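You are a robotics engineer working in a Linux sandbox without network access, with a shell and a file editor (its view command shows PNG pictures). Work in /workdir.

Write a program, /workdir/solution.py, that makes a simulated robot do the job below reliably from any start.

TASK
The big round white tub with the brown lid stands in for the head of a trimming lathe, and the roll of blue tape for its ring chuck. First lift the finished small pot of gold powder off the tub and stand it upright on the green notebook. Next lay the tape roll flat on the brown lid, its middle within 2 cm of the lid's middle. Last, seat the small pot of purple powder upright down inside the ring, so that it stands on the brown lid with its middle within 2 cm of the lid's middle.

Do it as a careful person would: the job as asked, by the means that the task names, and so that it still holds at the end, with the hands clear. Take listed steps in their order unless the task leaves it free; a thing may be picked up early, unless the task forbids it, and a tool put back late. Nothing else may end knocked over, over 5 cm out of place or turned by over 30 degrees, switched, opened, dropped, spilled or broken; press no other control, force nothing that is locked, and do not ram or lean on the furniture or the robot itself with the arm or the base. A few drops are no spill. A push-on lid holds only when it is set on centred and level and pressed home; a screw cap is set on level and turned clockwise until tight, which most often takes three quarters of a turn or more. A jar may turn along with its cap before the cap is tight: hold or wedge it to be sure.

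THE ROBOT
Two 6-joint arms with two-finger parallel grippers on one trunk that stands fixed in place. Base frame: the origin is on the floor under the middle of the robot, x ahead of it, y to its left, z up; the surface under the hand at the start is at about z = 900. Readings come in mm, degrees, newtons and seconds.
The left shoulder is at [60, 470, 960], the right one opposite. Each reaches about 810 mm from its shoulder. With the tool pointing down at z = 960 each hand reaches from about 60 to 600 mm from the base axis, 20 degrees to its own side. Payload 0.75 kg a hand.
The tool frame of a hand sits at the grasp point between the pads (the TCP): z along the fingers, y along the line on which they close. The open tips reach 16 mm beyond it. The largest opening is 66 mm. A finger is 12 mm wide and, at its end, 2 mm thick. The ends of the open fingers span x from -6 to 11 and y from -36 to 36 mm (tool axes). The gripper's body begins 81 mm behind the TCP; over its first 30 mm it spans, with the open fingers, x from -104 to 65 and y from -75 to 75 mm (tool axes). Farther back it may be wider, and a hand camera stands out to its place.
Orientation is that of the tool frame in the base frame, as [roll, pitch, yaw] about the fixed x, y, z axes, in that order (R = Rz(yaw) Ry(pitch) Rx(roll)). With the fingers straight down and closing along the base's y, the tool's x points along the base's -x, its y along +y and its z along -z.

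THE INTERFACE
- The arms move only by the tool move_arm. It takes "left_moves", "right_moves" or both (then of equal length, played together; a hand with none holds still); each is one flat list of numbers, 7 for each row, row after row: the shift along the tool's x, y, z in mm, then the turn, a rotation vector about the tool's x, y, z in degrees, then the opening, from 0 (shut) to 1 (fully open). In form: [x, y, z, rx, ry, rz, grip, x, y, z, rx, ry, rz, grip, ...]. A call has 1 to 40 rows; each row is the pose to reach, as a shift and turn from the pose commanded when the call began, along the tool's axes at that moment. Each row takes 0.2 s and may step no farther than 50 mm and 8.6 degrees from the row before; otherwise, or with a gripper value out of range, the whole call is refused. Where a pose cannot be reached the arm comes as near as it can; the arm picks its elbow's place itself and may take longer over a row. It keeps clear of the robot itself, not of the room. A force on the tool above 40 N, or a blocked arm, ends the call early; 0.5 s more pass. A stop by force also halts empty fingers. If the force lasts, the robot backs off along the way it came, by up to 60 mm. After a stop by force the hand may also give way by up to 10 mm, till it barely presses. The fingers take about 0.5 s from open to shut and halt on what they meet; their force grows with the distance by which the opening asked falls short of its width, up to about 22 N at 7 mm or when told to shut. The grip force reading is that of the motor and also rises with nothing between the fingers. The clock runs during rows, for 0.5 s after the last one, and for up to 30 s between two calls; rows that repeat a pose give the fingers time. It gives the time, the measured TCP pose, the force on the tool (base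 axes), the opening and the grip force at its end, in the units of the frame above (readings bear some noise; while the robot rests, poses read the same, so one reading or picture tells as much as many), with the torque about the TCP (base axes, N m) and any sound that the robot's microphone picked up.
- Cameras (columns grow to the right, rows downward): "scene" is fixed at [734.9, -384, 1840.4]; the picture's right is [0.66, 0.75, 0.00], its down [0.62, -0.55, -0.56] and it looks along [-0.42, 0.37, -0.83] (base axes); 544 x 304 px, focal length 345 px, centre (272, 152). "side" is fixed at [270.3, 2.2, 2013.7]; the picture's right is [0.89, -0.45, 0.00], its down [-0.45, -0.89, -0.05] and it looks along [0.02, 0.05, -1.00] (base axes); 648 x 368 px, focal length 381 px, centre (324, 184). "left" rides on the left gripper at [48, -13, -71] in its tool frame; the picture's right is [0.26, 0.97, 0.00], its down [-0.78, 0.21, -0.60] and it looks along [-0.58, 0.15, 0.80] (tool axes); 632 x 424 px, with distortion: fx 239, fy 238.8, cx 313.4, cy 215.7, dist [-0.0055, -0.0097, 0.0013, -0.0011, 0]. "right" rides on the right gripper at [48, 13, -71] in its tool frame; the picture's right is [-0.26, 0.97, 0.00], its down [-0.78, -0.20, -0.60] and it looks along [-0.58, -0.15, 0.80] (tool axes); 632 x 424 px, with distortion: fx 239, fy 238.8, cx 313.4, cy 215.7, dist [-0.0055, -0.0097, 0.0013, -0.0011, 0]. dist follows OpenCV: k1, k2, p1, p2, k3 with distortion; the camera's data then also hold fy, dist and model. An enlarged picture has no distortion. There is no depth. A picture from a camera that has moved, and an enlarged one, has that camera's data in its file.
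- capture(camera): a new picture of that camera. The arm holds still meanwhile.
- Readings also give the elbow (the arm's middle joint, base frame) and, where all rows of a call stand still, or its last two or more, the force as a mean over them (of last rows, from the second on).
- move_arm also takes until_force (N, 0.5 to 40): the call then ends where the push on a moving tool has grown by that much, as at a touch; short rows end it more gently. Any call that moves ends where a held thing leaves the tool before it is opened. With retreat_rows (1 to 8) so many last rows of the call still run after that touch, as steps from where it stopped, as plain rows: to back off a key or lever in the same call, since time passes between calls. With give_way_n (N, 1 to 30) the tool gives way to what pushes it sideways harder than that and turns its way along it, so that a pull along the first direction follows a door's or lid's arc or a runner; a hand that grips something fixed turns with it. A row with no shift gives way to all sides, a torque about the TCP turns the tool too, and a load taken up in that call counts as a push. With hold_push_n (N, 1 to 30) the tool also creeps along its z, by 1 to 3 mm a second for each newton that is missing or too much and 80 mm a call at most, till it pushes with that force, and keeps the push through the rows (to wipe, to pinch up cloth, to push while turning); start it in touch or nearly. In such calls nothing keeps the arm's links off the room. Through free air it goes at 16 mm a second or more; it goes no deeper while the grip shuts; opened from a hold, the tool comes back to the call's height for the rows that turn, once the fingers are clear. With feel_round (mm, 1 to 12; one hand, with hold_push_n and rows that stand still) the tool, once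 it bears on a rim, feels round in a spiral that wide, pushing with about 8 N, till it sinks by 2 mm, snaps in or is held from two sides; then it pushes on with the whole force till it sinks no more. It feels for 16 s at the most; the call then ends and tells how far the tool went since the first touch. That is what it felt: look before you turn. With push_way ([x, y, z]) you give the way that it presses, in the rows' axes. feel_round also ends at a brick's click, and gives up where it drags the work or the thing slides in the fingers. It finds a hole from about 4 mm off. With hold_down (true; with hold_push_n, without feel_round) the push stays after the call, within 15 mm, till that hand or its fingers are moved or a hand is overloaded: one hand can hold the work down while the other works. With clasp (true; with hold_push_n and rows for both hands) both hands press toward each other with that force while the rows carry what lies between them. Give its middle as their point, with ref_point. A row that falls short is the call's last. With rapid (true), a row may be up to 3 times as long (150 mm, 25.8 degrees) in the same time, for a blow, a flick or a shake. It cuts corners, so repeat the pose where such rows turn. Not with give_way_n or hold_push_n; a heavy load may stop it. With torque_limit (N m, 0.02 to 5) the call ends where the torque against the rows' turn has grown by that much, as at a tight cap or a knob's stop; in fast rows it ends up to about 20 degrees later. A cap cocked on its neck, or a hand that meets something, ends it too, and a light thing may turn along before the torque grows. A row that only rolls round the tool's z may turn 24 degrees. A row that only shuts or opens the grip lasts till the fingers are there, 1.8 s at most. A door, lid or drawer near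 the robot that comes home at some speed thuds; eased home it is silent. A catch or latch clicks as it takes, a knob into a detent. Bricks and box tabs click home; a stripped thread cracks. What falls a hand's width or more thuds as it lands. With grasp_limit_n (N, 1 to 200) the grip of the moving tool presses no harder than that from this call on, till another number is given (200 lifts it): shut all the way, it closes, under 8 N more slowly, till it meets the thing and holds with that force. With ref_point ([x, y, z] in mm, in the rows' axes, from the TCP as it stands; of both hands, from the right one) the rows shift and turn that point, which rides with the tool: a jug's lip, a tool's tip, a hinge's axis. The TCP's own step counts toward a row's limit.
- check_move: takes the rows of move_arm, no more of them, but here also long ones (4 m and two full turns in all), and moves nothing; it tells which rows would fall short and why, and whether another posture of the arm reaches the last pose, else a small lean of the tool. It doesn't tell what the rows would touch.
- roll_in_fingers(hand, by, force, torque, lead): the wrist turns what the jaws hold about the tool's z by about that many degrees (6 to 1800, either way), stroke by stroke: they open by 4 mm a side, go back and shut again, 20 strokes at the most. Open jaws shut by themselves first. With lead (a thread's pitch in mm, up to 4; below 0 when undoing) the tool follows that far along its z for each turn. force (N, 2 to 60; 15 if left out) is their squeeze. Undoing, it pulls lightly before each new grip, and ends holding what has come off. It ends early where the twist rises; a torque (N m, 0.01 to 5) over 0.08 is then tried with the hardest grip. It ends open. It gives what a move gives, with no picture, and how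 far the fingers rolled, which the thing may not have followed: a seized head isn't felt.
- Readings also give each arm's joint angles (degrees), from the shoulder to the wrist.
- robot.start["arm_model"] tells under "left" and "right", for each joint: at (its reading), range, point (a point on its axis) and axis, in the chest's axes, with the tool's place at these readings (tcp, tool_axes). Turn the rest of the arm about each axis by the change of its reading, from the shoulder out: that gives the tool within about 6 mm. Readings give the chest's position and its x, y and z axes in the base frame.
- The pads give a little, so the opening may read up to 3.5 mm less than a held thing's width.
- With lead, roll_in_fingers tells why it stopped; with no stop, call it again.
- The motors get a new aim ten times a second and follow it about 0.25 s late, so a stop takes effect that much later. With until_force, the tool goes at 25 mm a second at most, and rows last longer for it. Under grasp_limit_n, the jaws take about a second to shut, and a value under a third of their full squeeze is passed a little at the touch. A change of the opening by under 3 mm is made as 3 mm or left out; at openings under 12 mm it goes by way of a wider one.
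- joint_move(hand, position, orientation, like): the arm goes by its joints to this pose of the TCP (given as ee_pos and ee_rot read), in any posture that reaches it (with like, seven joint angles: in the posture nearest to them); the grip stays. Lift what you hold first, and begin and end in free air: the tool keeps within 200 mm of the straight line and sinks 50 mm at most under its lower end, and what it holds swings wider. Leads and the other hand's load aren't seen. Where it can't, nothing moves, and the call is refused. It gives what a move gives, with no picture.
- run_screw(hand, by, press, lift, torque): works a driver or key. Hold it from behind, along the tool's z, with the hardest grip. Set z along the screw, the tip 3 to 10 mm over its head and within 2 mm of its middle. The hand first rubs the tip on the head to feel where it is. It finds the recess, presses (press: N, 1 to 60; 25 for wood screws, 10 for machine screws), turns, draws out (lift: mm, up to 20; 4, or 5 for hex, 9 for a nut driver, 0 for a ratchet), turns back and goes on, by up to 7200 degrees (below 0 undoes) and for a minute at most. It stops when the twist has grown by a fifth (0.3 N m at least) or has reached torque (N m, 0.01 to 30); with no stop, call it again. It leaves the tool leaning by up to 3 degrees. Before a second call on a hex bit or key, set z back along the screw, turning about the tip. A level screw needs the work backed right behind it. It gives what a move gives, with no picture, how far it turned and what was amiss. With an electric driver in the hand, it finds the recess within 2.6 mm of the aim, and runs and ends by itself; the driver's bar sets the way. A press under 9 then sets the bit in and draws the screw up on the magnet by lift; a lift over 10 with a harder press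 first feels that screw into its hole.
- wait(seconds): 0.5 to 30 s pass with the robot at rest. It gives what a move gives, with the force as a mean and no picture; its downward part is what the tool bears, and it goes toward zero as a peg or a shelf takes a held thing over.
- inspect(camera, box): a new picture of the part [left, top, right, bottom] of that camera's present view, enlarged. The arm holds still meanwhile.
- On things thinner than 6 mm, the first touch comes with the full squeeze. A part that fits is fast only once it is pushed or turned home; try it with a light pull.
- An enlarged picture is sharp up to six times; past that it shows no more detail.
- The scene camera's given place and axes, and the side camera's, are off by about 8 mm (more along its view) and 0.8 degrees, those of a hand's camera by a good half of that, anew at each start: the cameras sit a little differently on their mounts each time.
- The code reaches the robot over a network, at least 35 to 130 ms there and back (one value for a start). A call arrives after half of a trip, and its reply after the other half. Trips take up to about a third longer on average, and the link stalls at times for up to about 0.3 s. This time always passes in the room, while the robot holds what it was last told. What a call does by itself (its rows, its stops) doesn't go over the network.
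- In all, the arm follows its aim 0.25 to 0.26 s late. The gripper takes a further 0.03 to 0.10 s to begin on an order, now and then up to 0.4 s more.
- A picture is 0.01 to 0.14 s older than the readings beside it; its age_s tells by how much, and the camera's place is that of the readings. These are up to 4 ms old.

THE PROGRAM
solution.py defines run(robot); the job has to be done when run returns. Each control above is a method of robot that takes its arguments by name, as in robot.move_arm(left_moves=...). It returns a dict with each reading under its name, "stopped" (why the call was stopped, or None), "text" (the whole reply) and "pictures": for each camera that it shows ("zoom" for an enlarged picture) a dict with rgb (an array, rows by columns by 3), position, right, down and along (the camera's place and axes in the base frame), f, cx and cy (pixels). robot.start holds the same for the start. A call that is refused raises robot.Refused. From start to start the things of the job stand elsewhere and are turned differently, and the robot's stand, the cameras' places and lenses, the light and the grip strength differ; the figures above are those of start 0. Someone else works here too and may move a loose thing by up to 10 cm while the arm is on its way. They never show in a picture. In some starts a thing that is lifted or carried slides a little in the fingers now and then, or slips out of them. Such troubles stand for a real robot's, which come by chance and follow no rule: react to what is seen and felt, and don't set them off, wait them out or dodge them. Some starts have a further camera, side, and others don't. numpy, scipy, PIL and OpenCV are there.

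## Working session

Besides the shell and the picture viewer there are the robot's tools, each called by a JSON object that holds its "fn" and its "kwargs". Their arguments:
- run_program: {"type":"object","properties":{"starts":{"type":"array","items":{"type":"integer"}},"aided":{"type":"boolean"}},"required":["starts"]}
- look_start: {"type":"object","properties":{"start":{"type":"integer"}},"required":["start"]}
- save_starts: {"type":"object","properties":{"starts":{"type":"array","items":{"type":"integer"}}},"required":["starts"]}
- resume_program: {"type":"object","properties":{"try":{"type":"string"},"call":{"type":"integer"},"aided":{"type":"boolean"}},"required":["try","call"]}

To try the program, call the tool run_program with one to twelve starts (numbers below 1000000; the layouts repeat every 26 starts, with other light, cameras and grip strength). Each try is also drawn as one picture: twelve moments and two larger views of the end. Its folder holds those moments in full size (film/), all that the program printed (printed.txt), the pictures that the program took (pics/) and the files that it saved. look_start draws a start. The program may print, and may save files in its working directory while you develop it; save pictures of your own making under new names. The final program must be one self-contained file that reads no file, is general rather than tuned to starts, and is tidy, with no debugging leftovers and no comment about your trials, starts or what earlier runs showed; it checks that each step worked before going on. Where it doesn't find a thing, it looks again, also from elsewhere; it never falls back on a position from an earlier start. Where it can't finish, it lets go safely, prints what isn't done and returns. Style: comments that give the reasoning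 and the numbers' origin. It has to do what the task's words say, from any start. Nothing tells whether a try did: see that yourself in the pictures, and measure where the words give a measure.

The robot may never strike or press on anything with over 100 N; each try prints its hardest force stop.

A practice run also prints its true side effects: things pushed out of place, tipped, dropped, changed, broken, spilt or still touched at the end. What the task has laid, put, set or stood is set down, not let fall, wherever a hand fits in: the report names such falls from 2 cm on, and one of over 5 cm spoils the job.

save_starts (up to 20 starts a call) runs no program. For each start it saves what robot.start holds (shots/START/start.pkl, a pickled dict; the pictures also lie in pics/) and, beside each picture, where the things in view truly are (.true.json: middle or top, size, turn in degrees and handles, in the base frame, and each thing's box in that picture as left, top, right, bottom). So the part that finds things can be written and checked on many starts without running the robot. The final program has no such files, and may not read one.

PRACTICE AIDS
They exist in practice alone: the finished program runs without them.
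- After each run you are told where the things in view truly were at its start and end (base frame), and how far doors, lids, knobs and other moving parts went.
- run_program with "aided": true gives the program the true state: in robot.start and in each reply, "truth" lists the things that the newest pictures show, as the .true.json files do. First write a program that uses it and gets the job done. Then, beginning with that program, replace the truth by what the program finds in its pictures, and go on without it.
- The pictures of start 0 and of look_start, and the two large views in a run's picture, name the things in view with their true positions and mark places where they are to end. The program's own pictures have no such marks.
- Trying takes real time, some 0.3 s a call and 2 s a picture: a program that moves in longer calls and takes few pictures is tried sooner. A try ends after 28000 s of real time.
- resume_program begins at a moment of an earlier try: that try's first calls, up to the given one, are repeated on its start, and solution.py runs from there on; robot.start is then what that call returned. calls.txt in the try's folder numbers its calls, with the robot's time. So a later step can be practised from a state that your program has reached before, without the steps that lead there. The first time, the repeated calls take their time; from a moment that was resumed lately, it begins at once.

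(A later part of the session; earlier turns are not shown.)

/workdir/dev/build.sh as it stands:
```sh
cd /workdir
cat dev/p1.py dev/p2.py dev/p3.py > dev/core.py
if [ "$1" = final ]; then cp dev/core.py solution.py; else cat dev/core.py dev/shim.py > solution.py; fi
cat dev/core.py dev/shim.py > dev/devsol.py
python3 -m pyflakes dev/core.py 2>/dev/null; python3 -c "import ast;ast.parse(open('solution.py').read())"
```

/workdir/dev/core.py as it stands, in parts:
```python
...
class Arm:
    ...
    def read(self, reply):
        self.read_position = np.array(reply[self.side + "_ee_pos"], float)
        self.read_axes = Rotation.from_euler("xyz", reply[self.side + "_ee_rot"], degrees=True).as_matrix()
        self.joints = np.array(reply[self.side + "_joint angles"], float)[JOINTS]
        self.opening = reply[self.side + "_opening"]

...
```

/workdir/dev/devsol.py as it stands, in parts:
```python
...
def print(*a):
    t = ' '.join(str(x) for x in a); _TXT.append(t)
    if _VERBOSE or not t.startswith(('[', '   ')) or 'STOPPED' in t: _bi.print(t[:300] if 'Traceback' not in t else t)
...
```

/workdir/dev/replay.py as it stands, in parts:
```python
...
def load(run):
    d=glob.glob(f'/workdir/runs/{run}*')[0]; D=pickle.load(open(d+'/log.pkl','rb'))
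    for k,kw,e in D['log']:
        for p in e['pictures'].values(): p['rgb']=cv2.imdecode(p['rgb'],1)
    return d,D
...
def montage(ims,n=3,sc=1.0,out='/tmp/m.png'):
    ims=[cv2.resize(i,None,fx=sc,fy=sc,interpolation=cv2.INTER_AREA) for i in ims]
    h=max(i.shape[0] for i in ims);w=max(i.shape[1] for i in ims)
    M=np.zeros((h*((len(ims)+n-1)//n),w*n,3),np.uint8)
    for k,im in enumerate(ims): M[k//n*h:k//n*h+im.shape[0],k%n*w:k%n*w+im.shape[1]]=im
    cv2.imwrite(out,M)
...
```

{"fn": "run_program", "kwargs": {"starts": [2020,2021,2022,2023,2024,2025,2026]}}

```text
start 2020: the program ran to its end; ended at 174 s after 108 calls; force stops 0; side effects: none; picture: runs/016_start2020/film.png
truly, at the start (base frame, mm): small mica jar middle [460.0, -50.0, 1030.0], turned -90.0 degrees; notebook middle [436.0, -310.0, 906.0], turned 128.0 degrees; masking tape middle [348.0, 202.0, 912.0], turned 122.0 degrees; shea butter tub middle [460.0, -50.0, 955.0], turned -90.0 degrees; small mica jar middle [350.0, 70.0, 920.0], turned 90.0 degrees; jar lid middle [350.0, 70.0, 937.0], turned 90.0 degrees; jar lid middle [460.0, -50.0, 1047.0], turned -90.0 degrees
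truly, at the end (base frame, mm): small mica jar middle [436.0, -308.0, 933.0], turned -113.0 degrees; notebook middle [436.0, -310.0, 906.0], turned 128.0 degrees; masking tape middle [460.0, -49.0, 1022.0], turned 109.0 degrees; shea butter tub middle [460.0, -50.0, 955.0], turned -90.0 degrees; small mica jar middle [463.0, -48.0, 1030.0], turned 74.0 degrees; jar lid middle [436.0, -308.0, 950.0], turned -113.0 degrees; tare key middle [662.0, -549.0, 935.0], slid to -0.0 (shut 0.0, open 2.0); teaspoon middle [480.0, -720.0, 907.0], turned -15.0 degrees; jar lid middle [463.0, -48.0, 1047.0], turned 74.0 degrees; star nozzle middle [669.0, -360.0, 909.0], turned -163.0 degrees; spare soap raspberry middle [638.0, 614.0, 910.0], turned -50.0 degrees
truly, parts that move: yellow clip bar turns from 0 (shut) to 60 (open) degrees: 52 at the start, 52 to 52 on the way, 52 at the end; tare key slides from 0 (shut) to 2 (open) mm: -0 at the start, -0 to -0 on the way, -0 at the end; top left unit drawer slides from 0 (shut) to 475 (open) mm: 0 at the start, 0 to 0 on the way, 0 at the end
Done.

start 2021: the program ran to its end; ended at 157 s after 95 calls; force stops 0; side effects: none; picture: runs/016_start2021/film.png
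truly, at the start (base frame, mm): small mica jar middle [460.0, 0.0, 1030.0], turned -90.0 degrees; notebook middle [377.0, -338.0, 906.0], turned 86.0 degrees; masking tape middle [497.0, 301.0, 912.0], turned -152.0 degrees; shea butter tub middle [460.0, 0.0, 955.0], turned -90.0 degrees; small mica jar middle [350.0, 120.0, 920.0], turned 90.0 degrees; jar lid middle [350.0, 120.0, 937.0], turned 90.0 degrees; jar lid middle [460.0, 0.0, 1047.0], turned -90.0 degrees
truly, at the end (base frame, mm): small mica jar middle [375.0, -335.0, 933.0], turned -116.0 degrees; notebook middle [377.0, -338.0, 906.0], turned 86.0 degrees; masking tape middle [460.0, 0.0, 1022.0], turned 175.0 degrees; shea butter tub middle [460.0, 0.0, 955.0], turned -90.0 degrees; small mica jar middle [459.0, 0.0, 1030.0], turned 89.0 degrees; jar lid middle [375.0, -335.0, 950.0], turned -116.0 degrees; teaspoon middle [480.0, -670.0, 907.0], turned -15.0 degrees; tare key middle [662.0, -499.0, 935.0], slid to -0.0 (shut 0.0, open 2.0); silicone spatula middle [437.0, -780.0, 904.0], turned -6.0 degrees
truly, parts that move: tare key slides from 0 (shut) to 2 (open) mm: -0 at the start, -0 to -0 on the way, -0 at the end; yellow clip bar turns from 0 (shut) to 60 (open) degrees: 52 at the start, 52 to 52 on the way, 52 at the end; right bench cupboard door turns from 0 (shut) to 108 (open) degrees: 0 at the start, 0 to 0 on the way, 0 at the end; top left unit drawer slides from 0 (shut) to 475 (open) mm: 0 at the start, 0 to 0 on the way, 0 at the end
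Done.

start 2022: the program ran to its end; ended at 157 s after 97 calls; force stops 0; side effects: none; picture: runs/016_start2022/film.png
truly, at the start (base frame, mm): small mica jar middle [410.0, 50.0, 1030.0], turned -90.0 degrees; notebook middle [373.0, -289.0, 906.0], turned -81.0 degrees; masking tape middle [373.0, 287.0, 912.0], turned 0.0 degrees; shea butter tub middle [410.0, 50.0, 955.0], turned -90.0 degrees; small mica jar middle [300.0, 170.0, 920.0], turned 90.0 degrees; jar lid middle [410.0, 50.0, 1047.0], turned -90.0 degrees; jar lid middle [300.0, 170.0, 937.0], turned 90.0 degrees; blue piping bag middle [613.0, 117.0, 914.0]; star nozzle middle [619.0, -260.0, 909.0], turned -163.0 degrees
truly, at the end (base frame, mm): small mica jar middle [372.0, -291.0, 933.0], turned -115.0 degrees; notebook middle [373.0, -289.0, 906.0], turned -81.0 degrees; masking tape middle [411.0, 50.0, 1022.0], turned -21.0 degrees; shea butter tub middle [410.0, 50.0, 955.0], turned -90.0 degrees; small mica jar middle [411.0, 50.0, 1030.0], turned 92.0 degrees; jar lid middle [372.0, -291.0, 950.0], turned -115.0 degrees; teaspoon middle [430.0, -620.0, 907.0], turned -15.0 degrees; tare key middle [612.0, -449.0, 935.0], slid to -0.0 (shut 0.0, open 2.0); silicone spatula middle [387.0, -730.0, 904.0], turned -6.0 degrees; jar lid middle [411.0, 50.0, 1047.0], turned 92.0 degrees; star nozzle middle [619.0, -260.0, 909.0], turned -163.0 degrees; lifting ribbon middle [690.0, 374.0, 924.0], its own corners [[717.0, 329.0, 979.0], [751.0, 356.0, 979.0], [626.0, 429.0, 900.0], [608.0, 390.0, 900.0]], 74% lying open
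truly, parts that move: tare key slides from 0 (shut) to 2 (open) mm: -0 at the start, -0 to -0 on the way, -0 at the end; yellow clip bar turns from 0 (shut) to 60 (open) degrees: 52 at the start, 52 to 52 on the way, 52 at the end
Done.

start 2023: the program ran to its end; ended at 171 s after 106 calls; force stops 0; side effects: none; picture: runs/016_start2023/film.png
truly, at the start (base frame, mm): small mica jar middle [460.0, -50.0, 1030.0], turned -90.0 degrees; notebook middle [455.0, -392.0, 906.0], turned -48.0 degrees; masking tape middle [439.0, 275.0, 912.0], turned 130.0 degrees; shea butter tub middle [460.0, -50.0, 955.0], turned -90.0 degrees; small mica jar middle [350.0, 70.0, 920.0], turned 90.0 degrees; jar lid middle [350.0, 70.0, 937.0], turned 90.0 degrees; jar lid middle [460.0, -50.0, 1047.0], turned -90.0 degrees
truly, at the end (base frame, mm): small mica jar middle [459.0, -394.0, 933.0], turned -126.0 degrees; notebook middle [455.0, -392.0, 906.0], turned -48.0 degrees; masking tape middle [463.0, -51.0, 1022.0], turned 98.0 degrees; shea butter tub middle [460.0, -50.0, 955.0], turned -90.0 degrees; small mica jar middle [462.0, -51.0, 1030.0], turned 74.0 degrees; jar lid middle [459.0, -394.0, 950.0], turned -126.0 degrees; teaspoon middle [480.0, -720.0, 907.0], turned -15.0 degrees; tare key middle [662.0, -549.0, 935.0], slid to -0.0 (shut 0.0, open 2.0); jar lid middle [462.0, -51.0, 1047.0], turned 74.0 degrees; spare soap raspberry middle [638.0, 614.0, 910.0], turned -50.0 degrees; star nozzle middle [669.0, -360.0, 909.0], turned -163.0 degrees
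truly, parts that move: yellow clip bar turns from 0 (shut) to 60 (open) degrees: 52 at the start, 52 to 52 on the way, 52 at the end; tare key slides from 0 (shut) to 2 (open) mm: -0 at the start, -0 to -0 on the way, -0 at the end; top left unit drawer slides from 0 (shut) to 475 (open) mm: 0 at the start, 0 to 0 on the way, 0 at the end
Setback: the tape roll isn't where it was.
Done.

start 2024: the program ran to its end; ended at 157 s after 95 calls; force stops 0; side effects: none; picture: runs/016_start2024/film.png
truly, at the start (base frame, mm): small mica jar middle [410.0, 0.0, 1030.0], turned -90.0 degrees; notebook middle [335.0, -196.0, 906.0], turned -77.0 degrees; masking tape middle [311.0, 242.0, 912.0], turned -136.0 degrees; shea butter tub middle [410.0, 0.0, 955.0], turned -90.0 degrees; small mica jar middle [300.0, 120.0, 920.0], turned 90.0 degrees; jar lid middle [410.0, 0.0, 1047.0], turned -90.0 degrees; jar lid middle [300.0, 120.0, 937.0], turned 90.0 degrees; blue piping bag middle [613.0, 67.0, 914.0]
truly, at the end (base frame, mm): small mica jar middle [336.0, -200.0, 933.0], turned -99.0 degrees; notebook middle [335.0, -196.0, 906.0], turned -77.0 degrees; masking tape middle [410.0, -1.0, 1022.0], turned -157.0 degrees; shea butter tub middle [410.0, 0.0, 955.0], turned -90.0 degrees; small mica jar middle [410.0, -1.0, 1030.0], turned 93.0 degrees; jar lid middle [336.0, -200.0, 950.0], turned -99.0 degrees; teaspoon middle [430.0, -670.0, 907.0], turned -15.0 degrees; tare key middle [612.0, -499.0, 935.0], slid to -0.0 (shut 0.0, open 2.0); star nozzle middle [619.0, -310.0, 909.0], turned -163.0 degrees; spare soap raspberry middle [588.0, 664.0, 910.0], turned -50.0 degrees; silicone spatula middle [388.0, -780.0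, 904.0], turned -6.0 degrees
truly, parts that move: tare key slides from 0 (shut) to 2 (open) mm: -0 at the start, -0 to -0 on the way, -0 at the end; yellow clip bar turns from 0 (shut) to 60 (open) degrees: 52 at the start, 52 to 52 on the way, 52 at the end; top left unit drawer slides from 0 (shut) to 475 (open) mm: 0 at the start, 0 to 0 on the way, 0 at the end; left bench cupboard door turns from 0 (shut) to 108 (open) degrees: 0 at the start, 0 to 0 on the way, 0 at the end
Setback: the tape roll isn't where it was.
Done.

start 2025: the program ran to its end; ended at 160 s after 97 calls; force stops 0; side effects: none; picture: runs/016_start2025/film.png
truly, at the start (base frame, mm): small mica jar middle [410.0, 0.0, 1030.0], turned -90.0 degrees; notebook middle [371.0, -275.0, 906.0], turned 30.0 degrees; masking tape middle [474.0, 301.0, 912.0], turned -7.0 degrees; shea butter tub middle [410.0, 0.0, 955.0], turned -90.0 degrees; small mica jar middle [300.0, 120.0, 920.0], turned 90.0 degrees; jar lid middle [410.0, 0.0, 1047.0], turned -90.0 degrees; jar lid middle [300.0, 120.0, 937.0], turned 90.0 degrees; blue piping bag middle [613.0, 67.0, 914.0]
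truly, at the end (base frame, mm): small mica jar middle [374.0, -272.0, 933.0], turned -109.0 degrees; notebook middle [371.0, -275.0, 906.0], turned 30.0 degrees; masking tape middle [409.0, -1.0, 1022.0], turned -40.0 degrees; shea butter tub middle [410.0, 0.0, 955.0], turned -90.0 degrees; small mica jar middle [409.0, -2.0, 1030.0], turned 92.0 degrees; jar lid middle [374.0, -272.0, 950.0], turned -109.0 degrees; teaspoon middle [430.0, -670.0, 907.0], turned -15.0 degrees; tare key middle [612.0, -499.0, 935.0], slid to -0.0 (shut 0.0, open 2.0); star nozzle middle [619.0, -310.0, 909.0], turned -163.0 degrees; spare soap raspberry middle [588.0, 664.0, 910.0], turned -50.0 degrees; silicone spatula middle [387.0, -780.0, 904.0], turned -6.0 degrees; lifting ribbon middle [690.0, 324.0, 924.0], its own corners [[717.0, 279.0, 979.0], [751.0, 306.0, 979.0], [626.0, 379.0, 900.0], [608.0, 340.0, 900.0]], 74% lying open; top left unit drawer middle [467.0, 650.0, 779.0], slid to 0.0 (shut 0.0, open 475.0)
truly, parts that move: tare key slides from 0 (shut) to 2 (open) mm: -0 at the start, -0 to -0 on the way, -0 at the end; top left unit drawer slides from 0 (shut) to 475 (open) mm: 0 at the start, 0 to 0 on the way, 0 at the end; yellow clip bar turns from 0 (shut) to 60 (open) degrees: 52 at the start, 52 to 52 on the way, 52 at the end
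Done.

start 2026: the program ran to its end; ended at 167 s after 103 calls; force stops 0; side effects: none; picture: runs/016_start2026/film.png
truly, at the start (base frame, mm): small mica jar middle [410.0, -50.0, 1030.0], turned -90.0 degrees; notebook middle [326.0, -315.0, 906.0], turned -76.0 degrees; masking tape middle [431.0, 158.0, 912.0], turned 102.0 degrees; shea butter tub middle [410.0, -50.0, 955.0], turned -90.0 degrees; small mica jar middle [300.0, 70.0, 920.0], turned 90.0 degrees; jar lid middle [410.0, -50.0, 1047.0], turned -90.0 degrees; jar lid middle [300.0, 70.0, 937.0], turned 90.0 degrees; blue piping bag middle [613.0, 17.0, 914.0]
truly, at the end (base frame, mm): small mica jar middle [328.0, -319.0, 933.0], turned -111.0 degrees; notebook middle [326.0, -315.0, 906.0], turned -76.0 degrees; masking tape middle [410.0, -50.0, 1022.0], turned 84.0 degrees; shea butter tub middle [410.0, -50.0, 955.0], turned -90.0 degrees; small mica jar middle [410.0, -50.0, 1030.0], turned 74.0 degrees; jar lid middle [328.0, -319.0, 950.0], turned -111.0 degrees; tare key middle [612.0, -549.0, 935.0], slid to -0.0 (shut 0.0, open 2.0); teaspoon middle [430.0, -720.0, 907.0], turned -15.0 degrees; star nozzle middle [619.0, -360.0, 909.0], turned -163.0 degrees; spare soap raspberry middle [588.0, 614.0, 910.0], turned -50.0 degrees; jar lid middle [410.0, -50.0, 1047.0], turned 74.0 degrees; spare soap raspberry middle [580.0, 670.0, 910.0], turned -90.0 degrees; top left unit drawer middle [467.0, 600.0, 779.0], slid to 0.0 (shut 0.0, open 475.0); spare soap raspberry middle [642.0, 608.0, 910.0], turned 30.0 degrees; embed tray middle [630.0, 640.0, 905.0], turned -90.0 degrees
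truly, parts that move: tare key slides from 0 (shut) to 2 (open) mm: -0 at the start, -0 to -0 on the way, -0 at the end; top left unit drawer slides from 0 (shut) to 475 (open) mm: 0 at the start, 0 to 0 on the way, 0 at the end; yellow clip bar turns from 0 (shut) to 60 (open) degrees: 52 at the start, 52 to 52 on the way, 52 at the end
Setback: the right arm doesn't get to its aim.
Done.
```

```bash
cd /workdir && md5sum solution.py
```

```text
e7cf339a7a9f339fcaa1318aa9065a2e  solution.py
```

```bash
cd /workdir/runs/016_start2026 && ls . pics | tr '\n' ' ' | cut -c1-1500; echo; sed -n 1,3p calls.txt | cut -c1-300; echo ...; awk 'NR>=68' calls.txt | cut -c1-150
```

```text
.: calls.txt film film.png pics printed.txt solution.py  pics: 000_left.json 000_left.png 000_right.json 000_right.png 000_scene.json 000_scene.png 000_side.json 000_side.png 005_left.json 005_left.png 011_right.json 011_right.png 013_left.json 013_left.png 018_right.json 018_right.png 022_right.json 022_right.png 025_right.json 025_right.png 035_right.json 035_right.png 039_right.json 039_right.png 042_right.json 042_right.png 048_right.json 048_right.png 053_left.json 053_left.png 058_left.json 058_left.png 060_left.json 060_left.png 066_left.json 066_left.png 069_left.json 069_left.png 072_left.json 072_left.png 078_left.json 078_left.png 086_right.json 086_right.png 089_right.json 089_right.png 095_right.json 095_right.png 107_right.json 107_right.png 111_right.json 111_right.png 114_right.json 114_right.png 120_right.json 120_right.png 125_left.json 125_left.png 

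1 3.4 s move_arm
2 8.1 s move_arm
3 12.9 s move_arm
...
68 117.9 s move_arm
69 117.9 s capture
70 120.3 s move_arm
71 121.5 s move_arm
72 121.5 s capture
73 123.6 s move_arm
74 124.8 s move_arm
75 126.1 s move_arm
76 127.3 s move_arm
77 127.3 s capture
78 129.2 s move_arm
79 130.4 s move_arm
80 131.6 s move_arm
81 132.7 s move_arm
82 133.9 s move_arm
83 136.2 s move_arm
84 137.4 s move_arm
85 138.6 s move_arm
86 141.3 s move_arm
87 141.4 s capture
88 143.6 s move_arm
89 144.8 s move_arm
90 144.8 s capture
91 146.7 s move_arm
92 147.9 s move_arm
93 147.9 s capture
94 150.0 s move_arm
95 152.0 s move_arm
96 153.8 s move_arm
97 155.5 s move_arm
98 155.6 s capture
99 160.2 s move_arm
100 162.7 s move_arm
101 163.9 s move_arm
102 163.9 s capture
103 167.0 s move_arm
```

```bash
cd /workdir/runs/016_start2026 && awk '{printf "%s:%s%.1f ", $1, ($4=="capture"?"C":""), $2-p; p=$2}' calls.txt; echo; ls film; python3 - <<'EOF'
import cv2,sys
sys.path.insert(0,'/workdir/dev')
from replay import montage
ims=[]
for n in ('025','035','095','107'):
    im=cv2.imread(f'pics/{n}_right.png'); cv2.putText(im,n,(3,20),0,0.7,(0,0,255),2); ims.append(im)
montage(ims,4,0.6)
EOF
```

```text
1:3.4 2:4.7 3:4.8 4:C0.0 5:3.2 6:4.8 7:4.7 8:C0.1 9:2.2 10:C0.1 11:4.0 12:1.2 13:3.3 14:C0.1 15:2.6 16:1.1 17:C0.1 18:2.1 19:1.1 20:C0.1 21:2.2 22:1.1 23:1.2 24:1.1 25:1.4 26:4.0 27:1.5 28:C0.1 29:2.3 30:1.2 31:C0.0 32:1.5 33:1.2 34:C0.1 35:2.0 36:2.0 37:1.8 38:1.7 39:C0.1 40:3.0 41:3.0 42:1.3 43:C0.1 44:2.3 45:1.3 46:1.2 47:C0.0 48:2.1 49:C0.0 50:2.1 51:2.4 52:3.3 53:C0.1 54:2.2 55:1.2 56:C0.1 57:1.5 58:C0.1 59:1.9 60:1.2 61:1.8 62:1.5 63:C0.1 64:5.2 65:1.2 66:4.9 67:1.2 68:1.4 69:C0.0 70:2.4 71:1.2 72:C0.0 73:2.1 74:1.2 75:1.3 76:1.2 77:C0.0 78:1.9 79:1.2 80:1.2 81:1.1 82:1.2 83:2.3 84:1.2 85:1.2 86:2.7 87:C0.1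 88:2.2 89:1.2 90:C0.0 91:1.9 92:1.2 93:C0.0 94:2.1 95:2.0 96:1.8 97:1.7 98:C0.1 99:4.6 100:2.5 101:1.2 102:C0.0 103:3.1 
00_0s.png
01_16s.png
02_32s.png
03_55s.png
04_67s.png
05_80s.png
06_92s.png
07_104s.png
08_116s.png
09_137s.png
10_154s.png
11_167s.png
```

View /tmp/m.png

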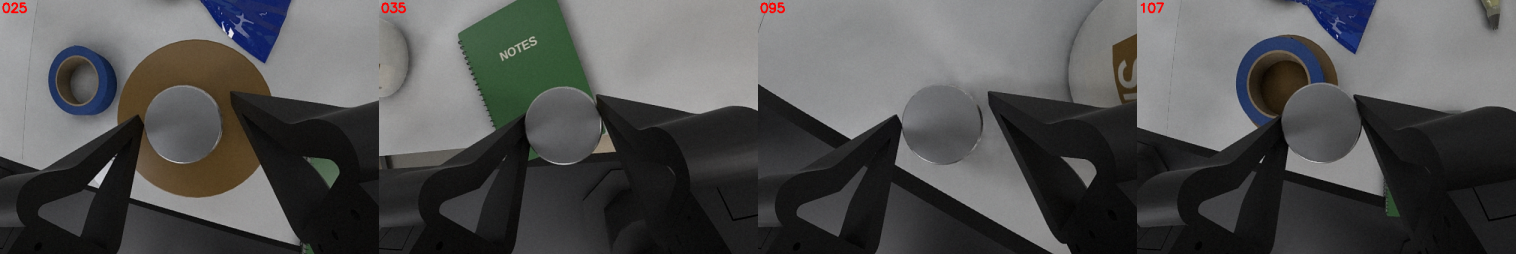

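```bash
cd /workdir && cp solution.py dev/final_e7cf.py && sh dev/build.sh
```

```text
(no output)
```

{"fn": "run_program", "kwargs": {"starts": [2026], "aided": true}}

```text
start 2026: the program ran to its end; ended at 164 s after 98 calls; force stops 0; side effects: none; picture: runs/017_start2026/film.png
truly, at the start (base frame, mm): small mica jar middle [410.0, -50.0, 1030.0], turned -90.0 degrees; notebook middle [326.0, -315.0, 906.0], turned -76.0 degrees; masking tape middle [431.0, 158.0, 912.0], turned 102.0 degrees; shea butter tub middle [410.0, -50.0, 955.0], turned -90.0 degrees; small mica jar middle [300.0, 70.0, 920.0], turned 90.0 degrees; jar lid middle [410.0, -50.0, 1047.0], turned -90.0 degrees; jar lid middle [300.0, 70.0, 937.0], turned 90.0 degrees; blue piping bag middle [613.0, 17.0, 914.0]
truly, at the end (base frame, mm): small mica jar middle [329.0, -318.0, 933.0], turned -110.0 degrees; notebook middle [326.0, -315.0, 906.0], turned -76.0 degrees; masking tape middle [410.0, -51.0, 1022.0], turned 83.0 degrees; shea butter tub middle [410.0, -50.0, 955.0], turned -90.0 degrees; small mica jar middle [409.0, -49.0, 1030.0], turned 74.0 degrees; jar lid middle [329.0, -318.0, 950.0], turned -110.0 degrees; tare key middle [612.0, -549.0, 935.0], slid to -0.0 (shut 0.0, open 2.0); teaspoon middle [430.0, -720.0, 907.0], turned -15.0 degrees; star nozzle middle [619.0, -360.0, 909.0], turned -163.0 degrees; spare soap raspberry middle [588.0, 614.0, 910.0], turned -50.0 degrees; jar lid middle [409.0, -49.0, 1047.0], turned 74.0 degrees; spare soap raspberry middle [580.0, 670.0, 910.0], turned -90.0 degrees; top left unit drawer middle [467.0, 600.0, 779.0], slid to 0.0 (shut 0.0, open 475.0); spare soap raspberry middle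 [642.0, 608.0, 910.0], turned 30.0 degrees; embed tray middle [630.0, 640.0, 905.0], turned -90.0 degrees
truly, parts that move: tare key slides from 0 (shut) to 2 (open) mm: -0 at the start, -0 to -0 on the way, -0 at the end; top left unit drawer slides from 0 (shut) to 475 (open) mm: 0 at the start, 0 to 0 on the way, 0 at the end; yellow clip bar turns from 0 (shut) to 60 (open) degrees: 52 at the start, 52 to 52 on the way, 52 at the end
Done.
calls 98 pics 25 clock 164.4
```

```bash
cd /workdir && cp dev/final_e7cf.py solution.py && md5sum solution.py && grep -v " look " runs/017_start2026/trace.txt | cut -c1-200; awk '{printf "%s:%s%.1f ", $1, ($4=="capture"?"C":""), $2-p; p=$2}' runs/017_start2026/calls.txt
```

```text
e7cf339a7a9f339fcaa1318aa9065a2e  solution.py
   lens left [ 2.2 -1.2 -0.5]
   lens right [ 2.2  3.5 -4. ]
   plan gold: right [-1.5  0.  39. ] lean 32.0 swing 25.0
   [21] grip 0 -> 48.6 at [ 413.2  -55.9 1048.4]
   [29] go r [ 330.  -324.3  969.4] n=4 err[ 0.9 -0.2  2. ] rot[-0.3  0.3 -0.1] q[  40.2  -21.7  135.6  -27.3   43.7 -127.5]
   [35] grip 66 -> 65.7 at [ 330.4 -323.3  951.2]
   plan ring: left [-2. 47. 20.] lean 38.0 swing 25.0
   [49] grip 0 -> 19.8 at [435.9 205.  919.1]
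   [59] grip 44 -> 43.7 at [ 429.2  -10.3 1030.5]
   plan purple: right [-1.5  0.  39. ] lean 32.0 swing 25.0
   [77] grip 0 -> 47.9 at [305.   63.7 939.7]
   [90] grip 66 -> 66.1 at [ 412.3  -55.  1048.6]
Done.
calls 98 pics 25 clock 164.4
1:3.4 2:4.7 3:4.8 4:C0.0 5:3.4 6:4.8 7:4.7 8:C0.1 9:2.3 10:C0.1 11:5.0 12:1.2 13:3.4 14:C0.0 15:2.6 16:1.2 17:C0.0 18:2.1 19:1.4 20:C0.0 21:2.6 22:1.3 23:4.0 24:1.5 25:C0.1 26:2.5 27:1.1 28:1.2 29:1.1 30:C0.1 31:1.7 32:1.3 33:C0.0 34:2.3 35:2.0 36:1.8 37:1.7 38:C0.1 39:1.7 40:2.4 41:3.0 42:1.3 43:C0.1 44:2.4 45:1.2 46:C0.0 47:2.0 48:C0.0 49:1.9 50:2.3 51:3.4 52:C0.0 53:2.4 54:1.2 55:C0.0 56:1.5 57:C0.1 58:1.9 59:1.6 60:1.7 61:1.6 62:C0.0 63:5.2 64:1.3 65:5.0 66:1.1 67:1.4 68:C0.0 69:2.3 70:C0.0 71:2.2 72:1.1 73:1.4 74:C0.0 75:2.0 76:1.1 77:1.2 78:2.3 79:1.2 80:1.4 81:2.8 82:C0.0 83:2.5 84:1.1 85:C0.1 86:1.7 87:1.2 88:C0.0 89:2.1 90:2.0 91:1.8 92:1.7 93:C0.1 94:4.9 95:2.5 96:1.2 97:C0.0 98:3.2 
```

```bash
cd /workdir && cat > solution.py <<'EOF'
def run(robot):
    s = robot.start
    print(s["right_ee_pos"], s["right_wrist_force"], s["right_joint angles"], s["right_opening"], s["right_elbow"], s["stopped"])
EOF
```

```text
(no output)
```

{"fn": "resume_program", "kwargs": {"try": "016_start2026", "call": 83}}

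```text
start 2026: the program ran to its end; ended at 136 s after 0 calls; force stops 0; side effects: violet mica/cap is still touched; picture: runs/018_start2026/film.png
truly, at the start (base frame, mm): small mica jar middle [410.0, -50.0, 1030.0], turned -90.0 degrees; notebook middle [326.0, -315.0, 906.0], turned -76.0 degrees; masking tape middle [431.0, 158.0, 912.0], turned 102.0 degrees; shea butter tub middle [410.0, -50.0, 955.0], turned -90.0 degrees; small mica jar middle [300.0, 70.0, 920.0], turned 90.0 degrees; jar lid middle [410.0, -50.0, 1047.0], turned -90.0 degrees; jar lid middle [300.0, 70.0, 937.0], turned 90.0 degrees; blue piping bag middle [613.0, 17.0, 914.0]
truly, at the end (base frame, mm): small mica jar middle [328.0, -319.0, 933.0], turned -111.0 degrees; notebook middle [326.0, -315.0, 906.0], turned -76.0 degrees; masking tape middle [410.0, -50.0, 1023.0], turned 84.0 degrees; shea butter tub middle [410.0, -50.0, 955.0], turned -90.0 degrees; small mica jar middle [301.0, 64.0, 1104.0], turned 90.0 degrees; jar lid middle [300.0, 63.0, 1121.0], turned 90.0 degrees; blue piping bag middle [613.0, 17.0, 914.0]; spare soap raspberry middle [588.0, 614.0, 910.0], turned -50.0 degrees; jar lid middle [328.0, -319.0, 950.0], turned -111.0 degrees; spare soap raspberry middle [580.0, 670.0, 910.0], turned -90.0 degrees; top left unit drawer middle [467.0, 600.0, 779.0], slid to 0.0 (shut 0.0, open 475.0); spare soap raspberry middle [642.0, 608.0, 910.0], turned 30.0 degrees; leaf nozzle middle [669.0, 167.0, 910.0], turned 67.0 degrees; embed tray middle [630.0, 640.0, 905.0], turned -90.0 degrees
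truly, parts that move: top left unit drawer slides from 0 (shut) to 475 (open) mm: 0 at the start, 0 to 0 on the way, 0 at the end; yellow clip bar turns from 0 (shut) to 60 (open) degrees: 52 at the start, 52 to 52 on the way, 52 at the end; left bench cupboard door turns from 0 (shut) to 108 (open) degrees: 0 at the start, 0 to 0 on the way, 0 at the end
[303.7, 57.6, 1115.9] [-5.4, -13.9, -6.6] [70.8, 30.4, 0.0, 41.1, -16.7, 80.6, -151.2] 47.9 [126.9, -278.0, 1189.1] None
```

{"fn": "resume_program", "kwargs": {"try": "016_start2026", "call": 84}}

```text
start 2026: the program ran to its end; ended at 137 s after 0 calls; force stops 0; side effects: violet mica/cap is still touched; picture: runs/019_start2026/film.png
truly, at the start (base frame, mm): small mica jar middle [410.0, -50.0, 1030.0], turned -90.0 degrees; notebook middle [326.0, -315.0, 906.0], turned -76.0 degrees; masking tape middle [431.0, 158.0, 912.0], turned 102.0 degrees; shea butter tub middle [410.0, -50.0, 955.0], turned -90.0 degrees; small mica jar middle [300.0, 70.0, 920.0], turned 90.0 degrees; jar lid middle [410.0, -50.0, 1047.0], turned -90.0 degrees; jar lid middle [300.0, 70.0, 937.0], turned 90.0 degrees; blue piping bag middle [613.0, 17.0, 914.0]
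truly, at the end (base frame, mm): small mica jar middle [328.0, -319.0, 933.0], turned -111.0 degrees; notebook middle [326.0, -315.0, 906.0], turned -76.0 degrees; masking tape middle [410.0, -50.0, 1023.0], turned 84.0 degrees; shea butter tub middle [410.0, -50.0, 955.0], turned -90.0 degrees; small mica jar middle [304.0, 70.0, 1062.0], turned 89.0 degrees; jar lid middle [304.0, 71.0, 1079.0], turned 89.0 degrees; blue piping bag middle [613.0, 17.0, 914.0]; spare soap raspberry middle [588.0, 614.0, 910.0], turned -50.0 degrees; jar lid middle [328.0, -319.0, 950.0], turned -111.0 degrees; leaf nozzle middle [669.0, 167.0, 910.0], turned 67.0 degrees; spare soap raspberry middle [580.0, 670.0, 910.0], turned -90.0 degrees; top left unit drawer middle [467.0, 600.0, 779.0], slid to 0.0 (shut 0.0, open 475.0); spare soap raspberry middle [642.0, 608.0, 910.0], turned 30.0 degrees; embed tray middle [630.0, 640.0, 905.0], turned -90.0 degrees
truly, parts that move: top left unit drawer slides from 0 (shut) to 475 (open) mm: 0 at the start, 0 to 0 on the way, 0 at the end
[307.1, 64.8, 1074.6] [-7.4, -22.6, -10.1] [70.8, 34.1, 0.0, 41.5, -17.0, 80.6, -150.8] 47.9 [130.9, -265.0, 1175.1] None
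```

{"fn": "resume_program", "kwargs": {"try": "016_start2026", "call": 85}}

```text
start 2026: the program ran to its end; ended at 139 s after 0 calls; force stops 0; side effects: violet mica/cap is still touched; picture: runs/020_start2026/film.png
truly, at the start (base frame, mm): small mica jar middle [410.0, -50.0, 1030.0], turned -90.0 degrees; notebook middle [326.0, -315.0, 906.0], turned -76.0 degrees; masking tape middle [431.0, 158.0, 912.0], turned 102.0 degrees; shea butter tub middle [410.0, -50.0, 955.0], turned -90.0 degrees; small mica jar middle [300.0, 70.0, 920.0], turned 90.0 degrees; jar lid middle [410.0, -50.0, 1047.0], turned -90.0 degrees; jar lid middle [300.0, 70.0, 937.0], turned 90.0 degrees; blue piping bag middle [613.0, 17.0, 914.0]
truly, at the end (base frame, mm): small mica jar middle [328.0, -319.0, 933.0], turned -111.0 degrees; notebook middle [326.0, -315.0, 906.0], turned -76.0 degrees; masking tape middle [410.0, -50.0, 1023.0], turned 84.0 degrees; shea butter tub middle [410.0, -50.0, 955.0], turned -90.0 degrees; small mica jar middle [303.0, 65.0, 1085.0], turned 89.0 degrees; jar lid middle [303.0, 66.0, 1102.0], turned 89.0 degrees; blue piping bag middle [613.0, 17.0, 914.0]; spare soap raspberry middle [588.0, 614.0, 910.0], turned -50.0 degrees; jar lid middle [328.0, -319.0, 950.0], turned -111.0 degrees; spare soap raspberry middle [580.0, 670.0, 910.0], turned -90.0 degrees; leaf nozzle middle [669.0, 167.0, 910.0], turned 67.0 degrees; top left unit drawer middle [467.0, 600.0, 779.0], slid to 0.0 (shut 0.0, open 475.0); spare soap raspberry middle [642.0, 608.0, 910.0], turned 30.0 degrees; embed tray middle [630.0, 640.0, 905.0], turned -90.0 degrees
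truly, parts that move: top left unit drawer slides from 0 (shut) to 475 (open) mm: 0 at the start, 0 to 0 on the way, 0 at the end
[305.8, 59.7, 1097.5] [-1.8, -5.0, -9.0] [70.8, 34.2, 0.0, 36.9, -17.0, 84.6, -151.8] 47.9 [131.9, -264.0, 1175.1] None
```

```bash
cd /workdir && cp dev/final_e7cf.py solution.py && md5sum solution.py runs/016_start2026/solution.py && python3 - <<'EOF'
import pickle
L=pickle.load(open('/workdir/runs/017_start2026/log.pkl','rb'))['log']
for i in range(77,82):
    e=L[i-1][2]; print(i,e['right_ee_pos'],e['right_wrist_force'],e['right_joint angles'])
EOF
```

```text
e7cf339a7a9f339fcaa1318aa9065a2e  solution.py
e7cf339a7a9f339fcaa1318aa9065a2e  runs/016_start2026/solution.py
77 [305.0, 63.7, 934.5] [-3.3, -8.1, 0.1] [71.3, 31.5, 0.0, 74.3, -23.8, 49.1, -137.8]
78 [306.0, 63.3, 1111.5] [-8.5, -23.0, -12.6] [71.3, 30.6, 0.0, 42.2, -18.3, 78.4, -150.2]
79 [306.6, 67.7, 1078.8] [0.8, 1.1, 4.4] [71.3, 33.3, 0.0, 42.8, -18.2, 78.7, -150.3]
80 [305.1, 65.9, 1088.9] [9.8, 27.8, 10.1] [71.3, 32.0, 0.0, 43.2, -17.9, 78.3, -150.3]
81 [385.0, -130.2, 1116.4] [9.0, 13.3, 6.4] [52.8, 2.9, 0.0, 81.7, -16.8, 67.1, -150.4]
```

```bash
cd /workdir && md5sum solution.py dev/final_e7cf.py && python3 -c "import ast;ast.parse(open('solution.py').read());print('parses')" && wc -l solution.py && grep -nE "open\(|pickle|truth|imwrite|\.save\(" solution.py || echo "no file access / truth use"
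```

```text
e7cf339a7a9f339fcaa1318aa9065a2e  solution.py
e7cf339a7a9f339fcaa1318aa9065a2e  dev/final_e7cf.py
parses
1137 solution.py
no file access / truth use
```

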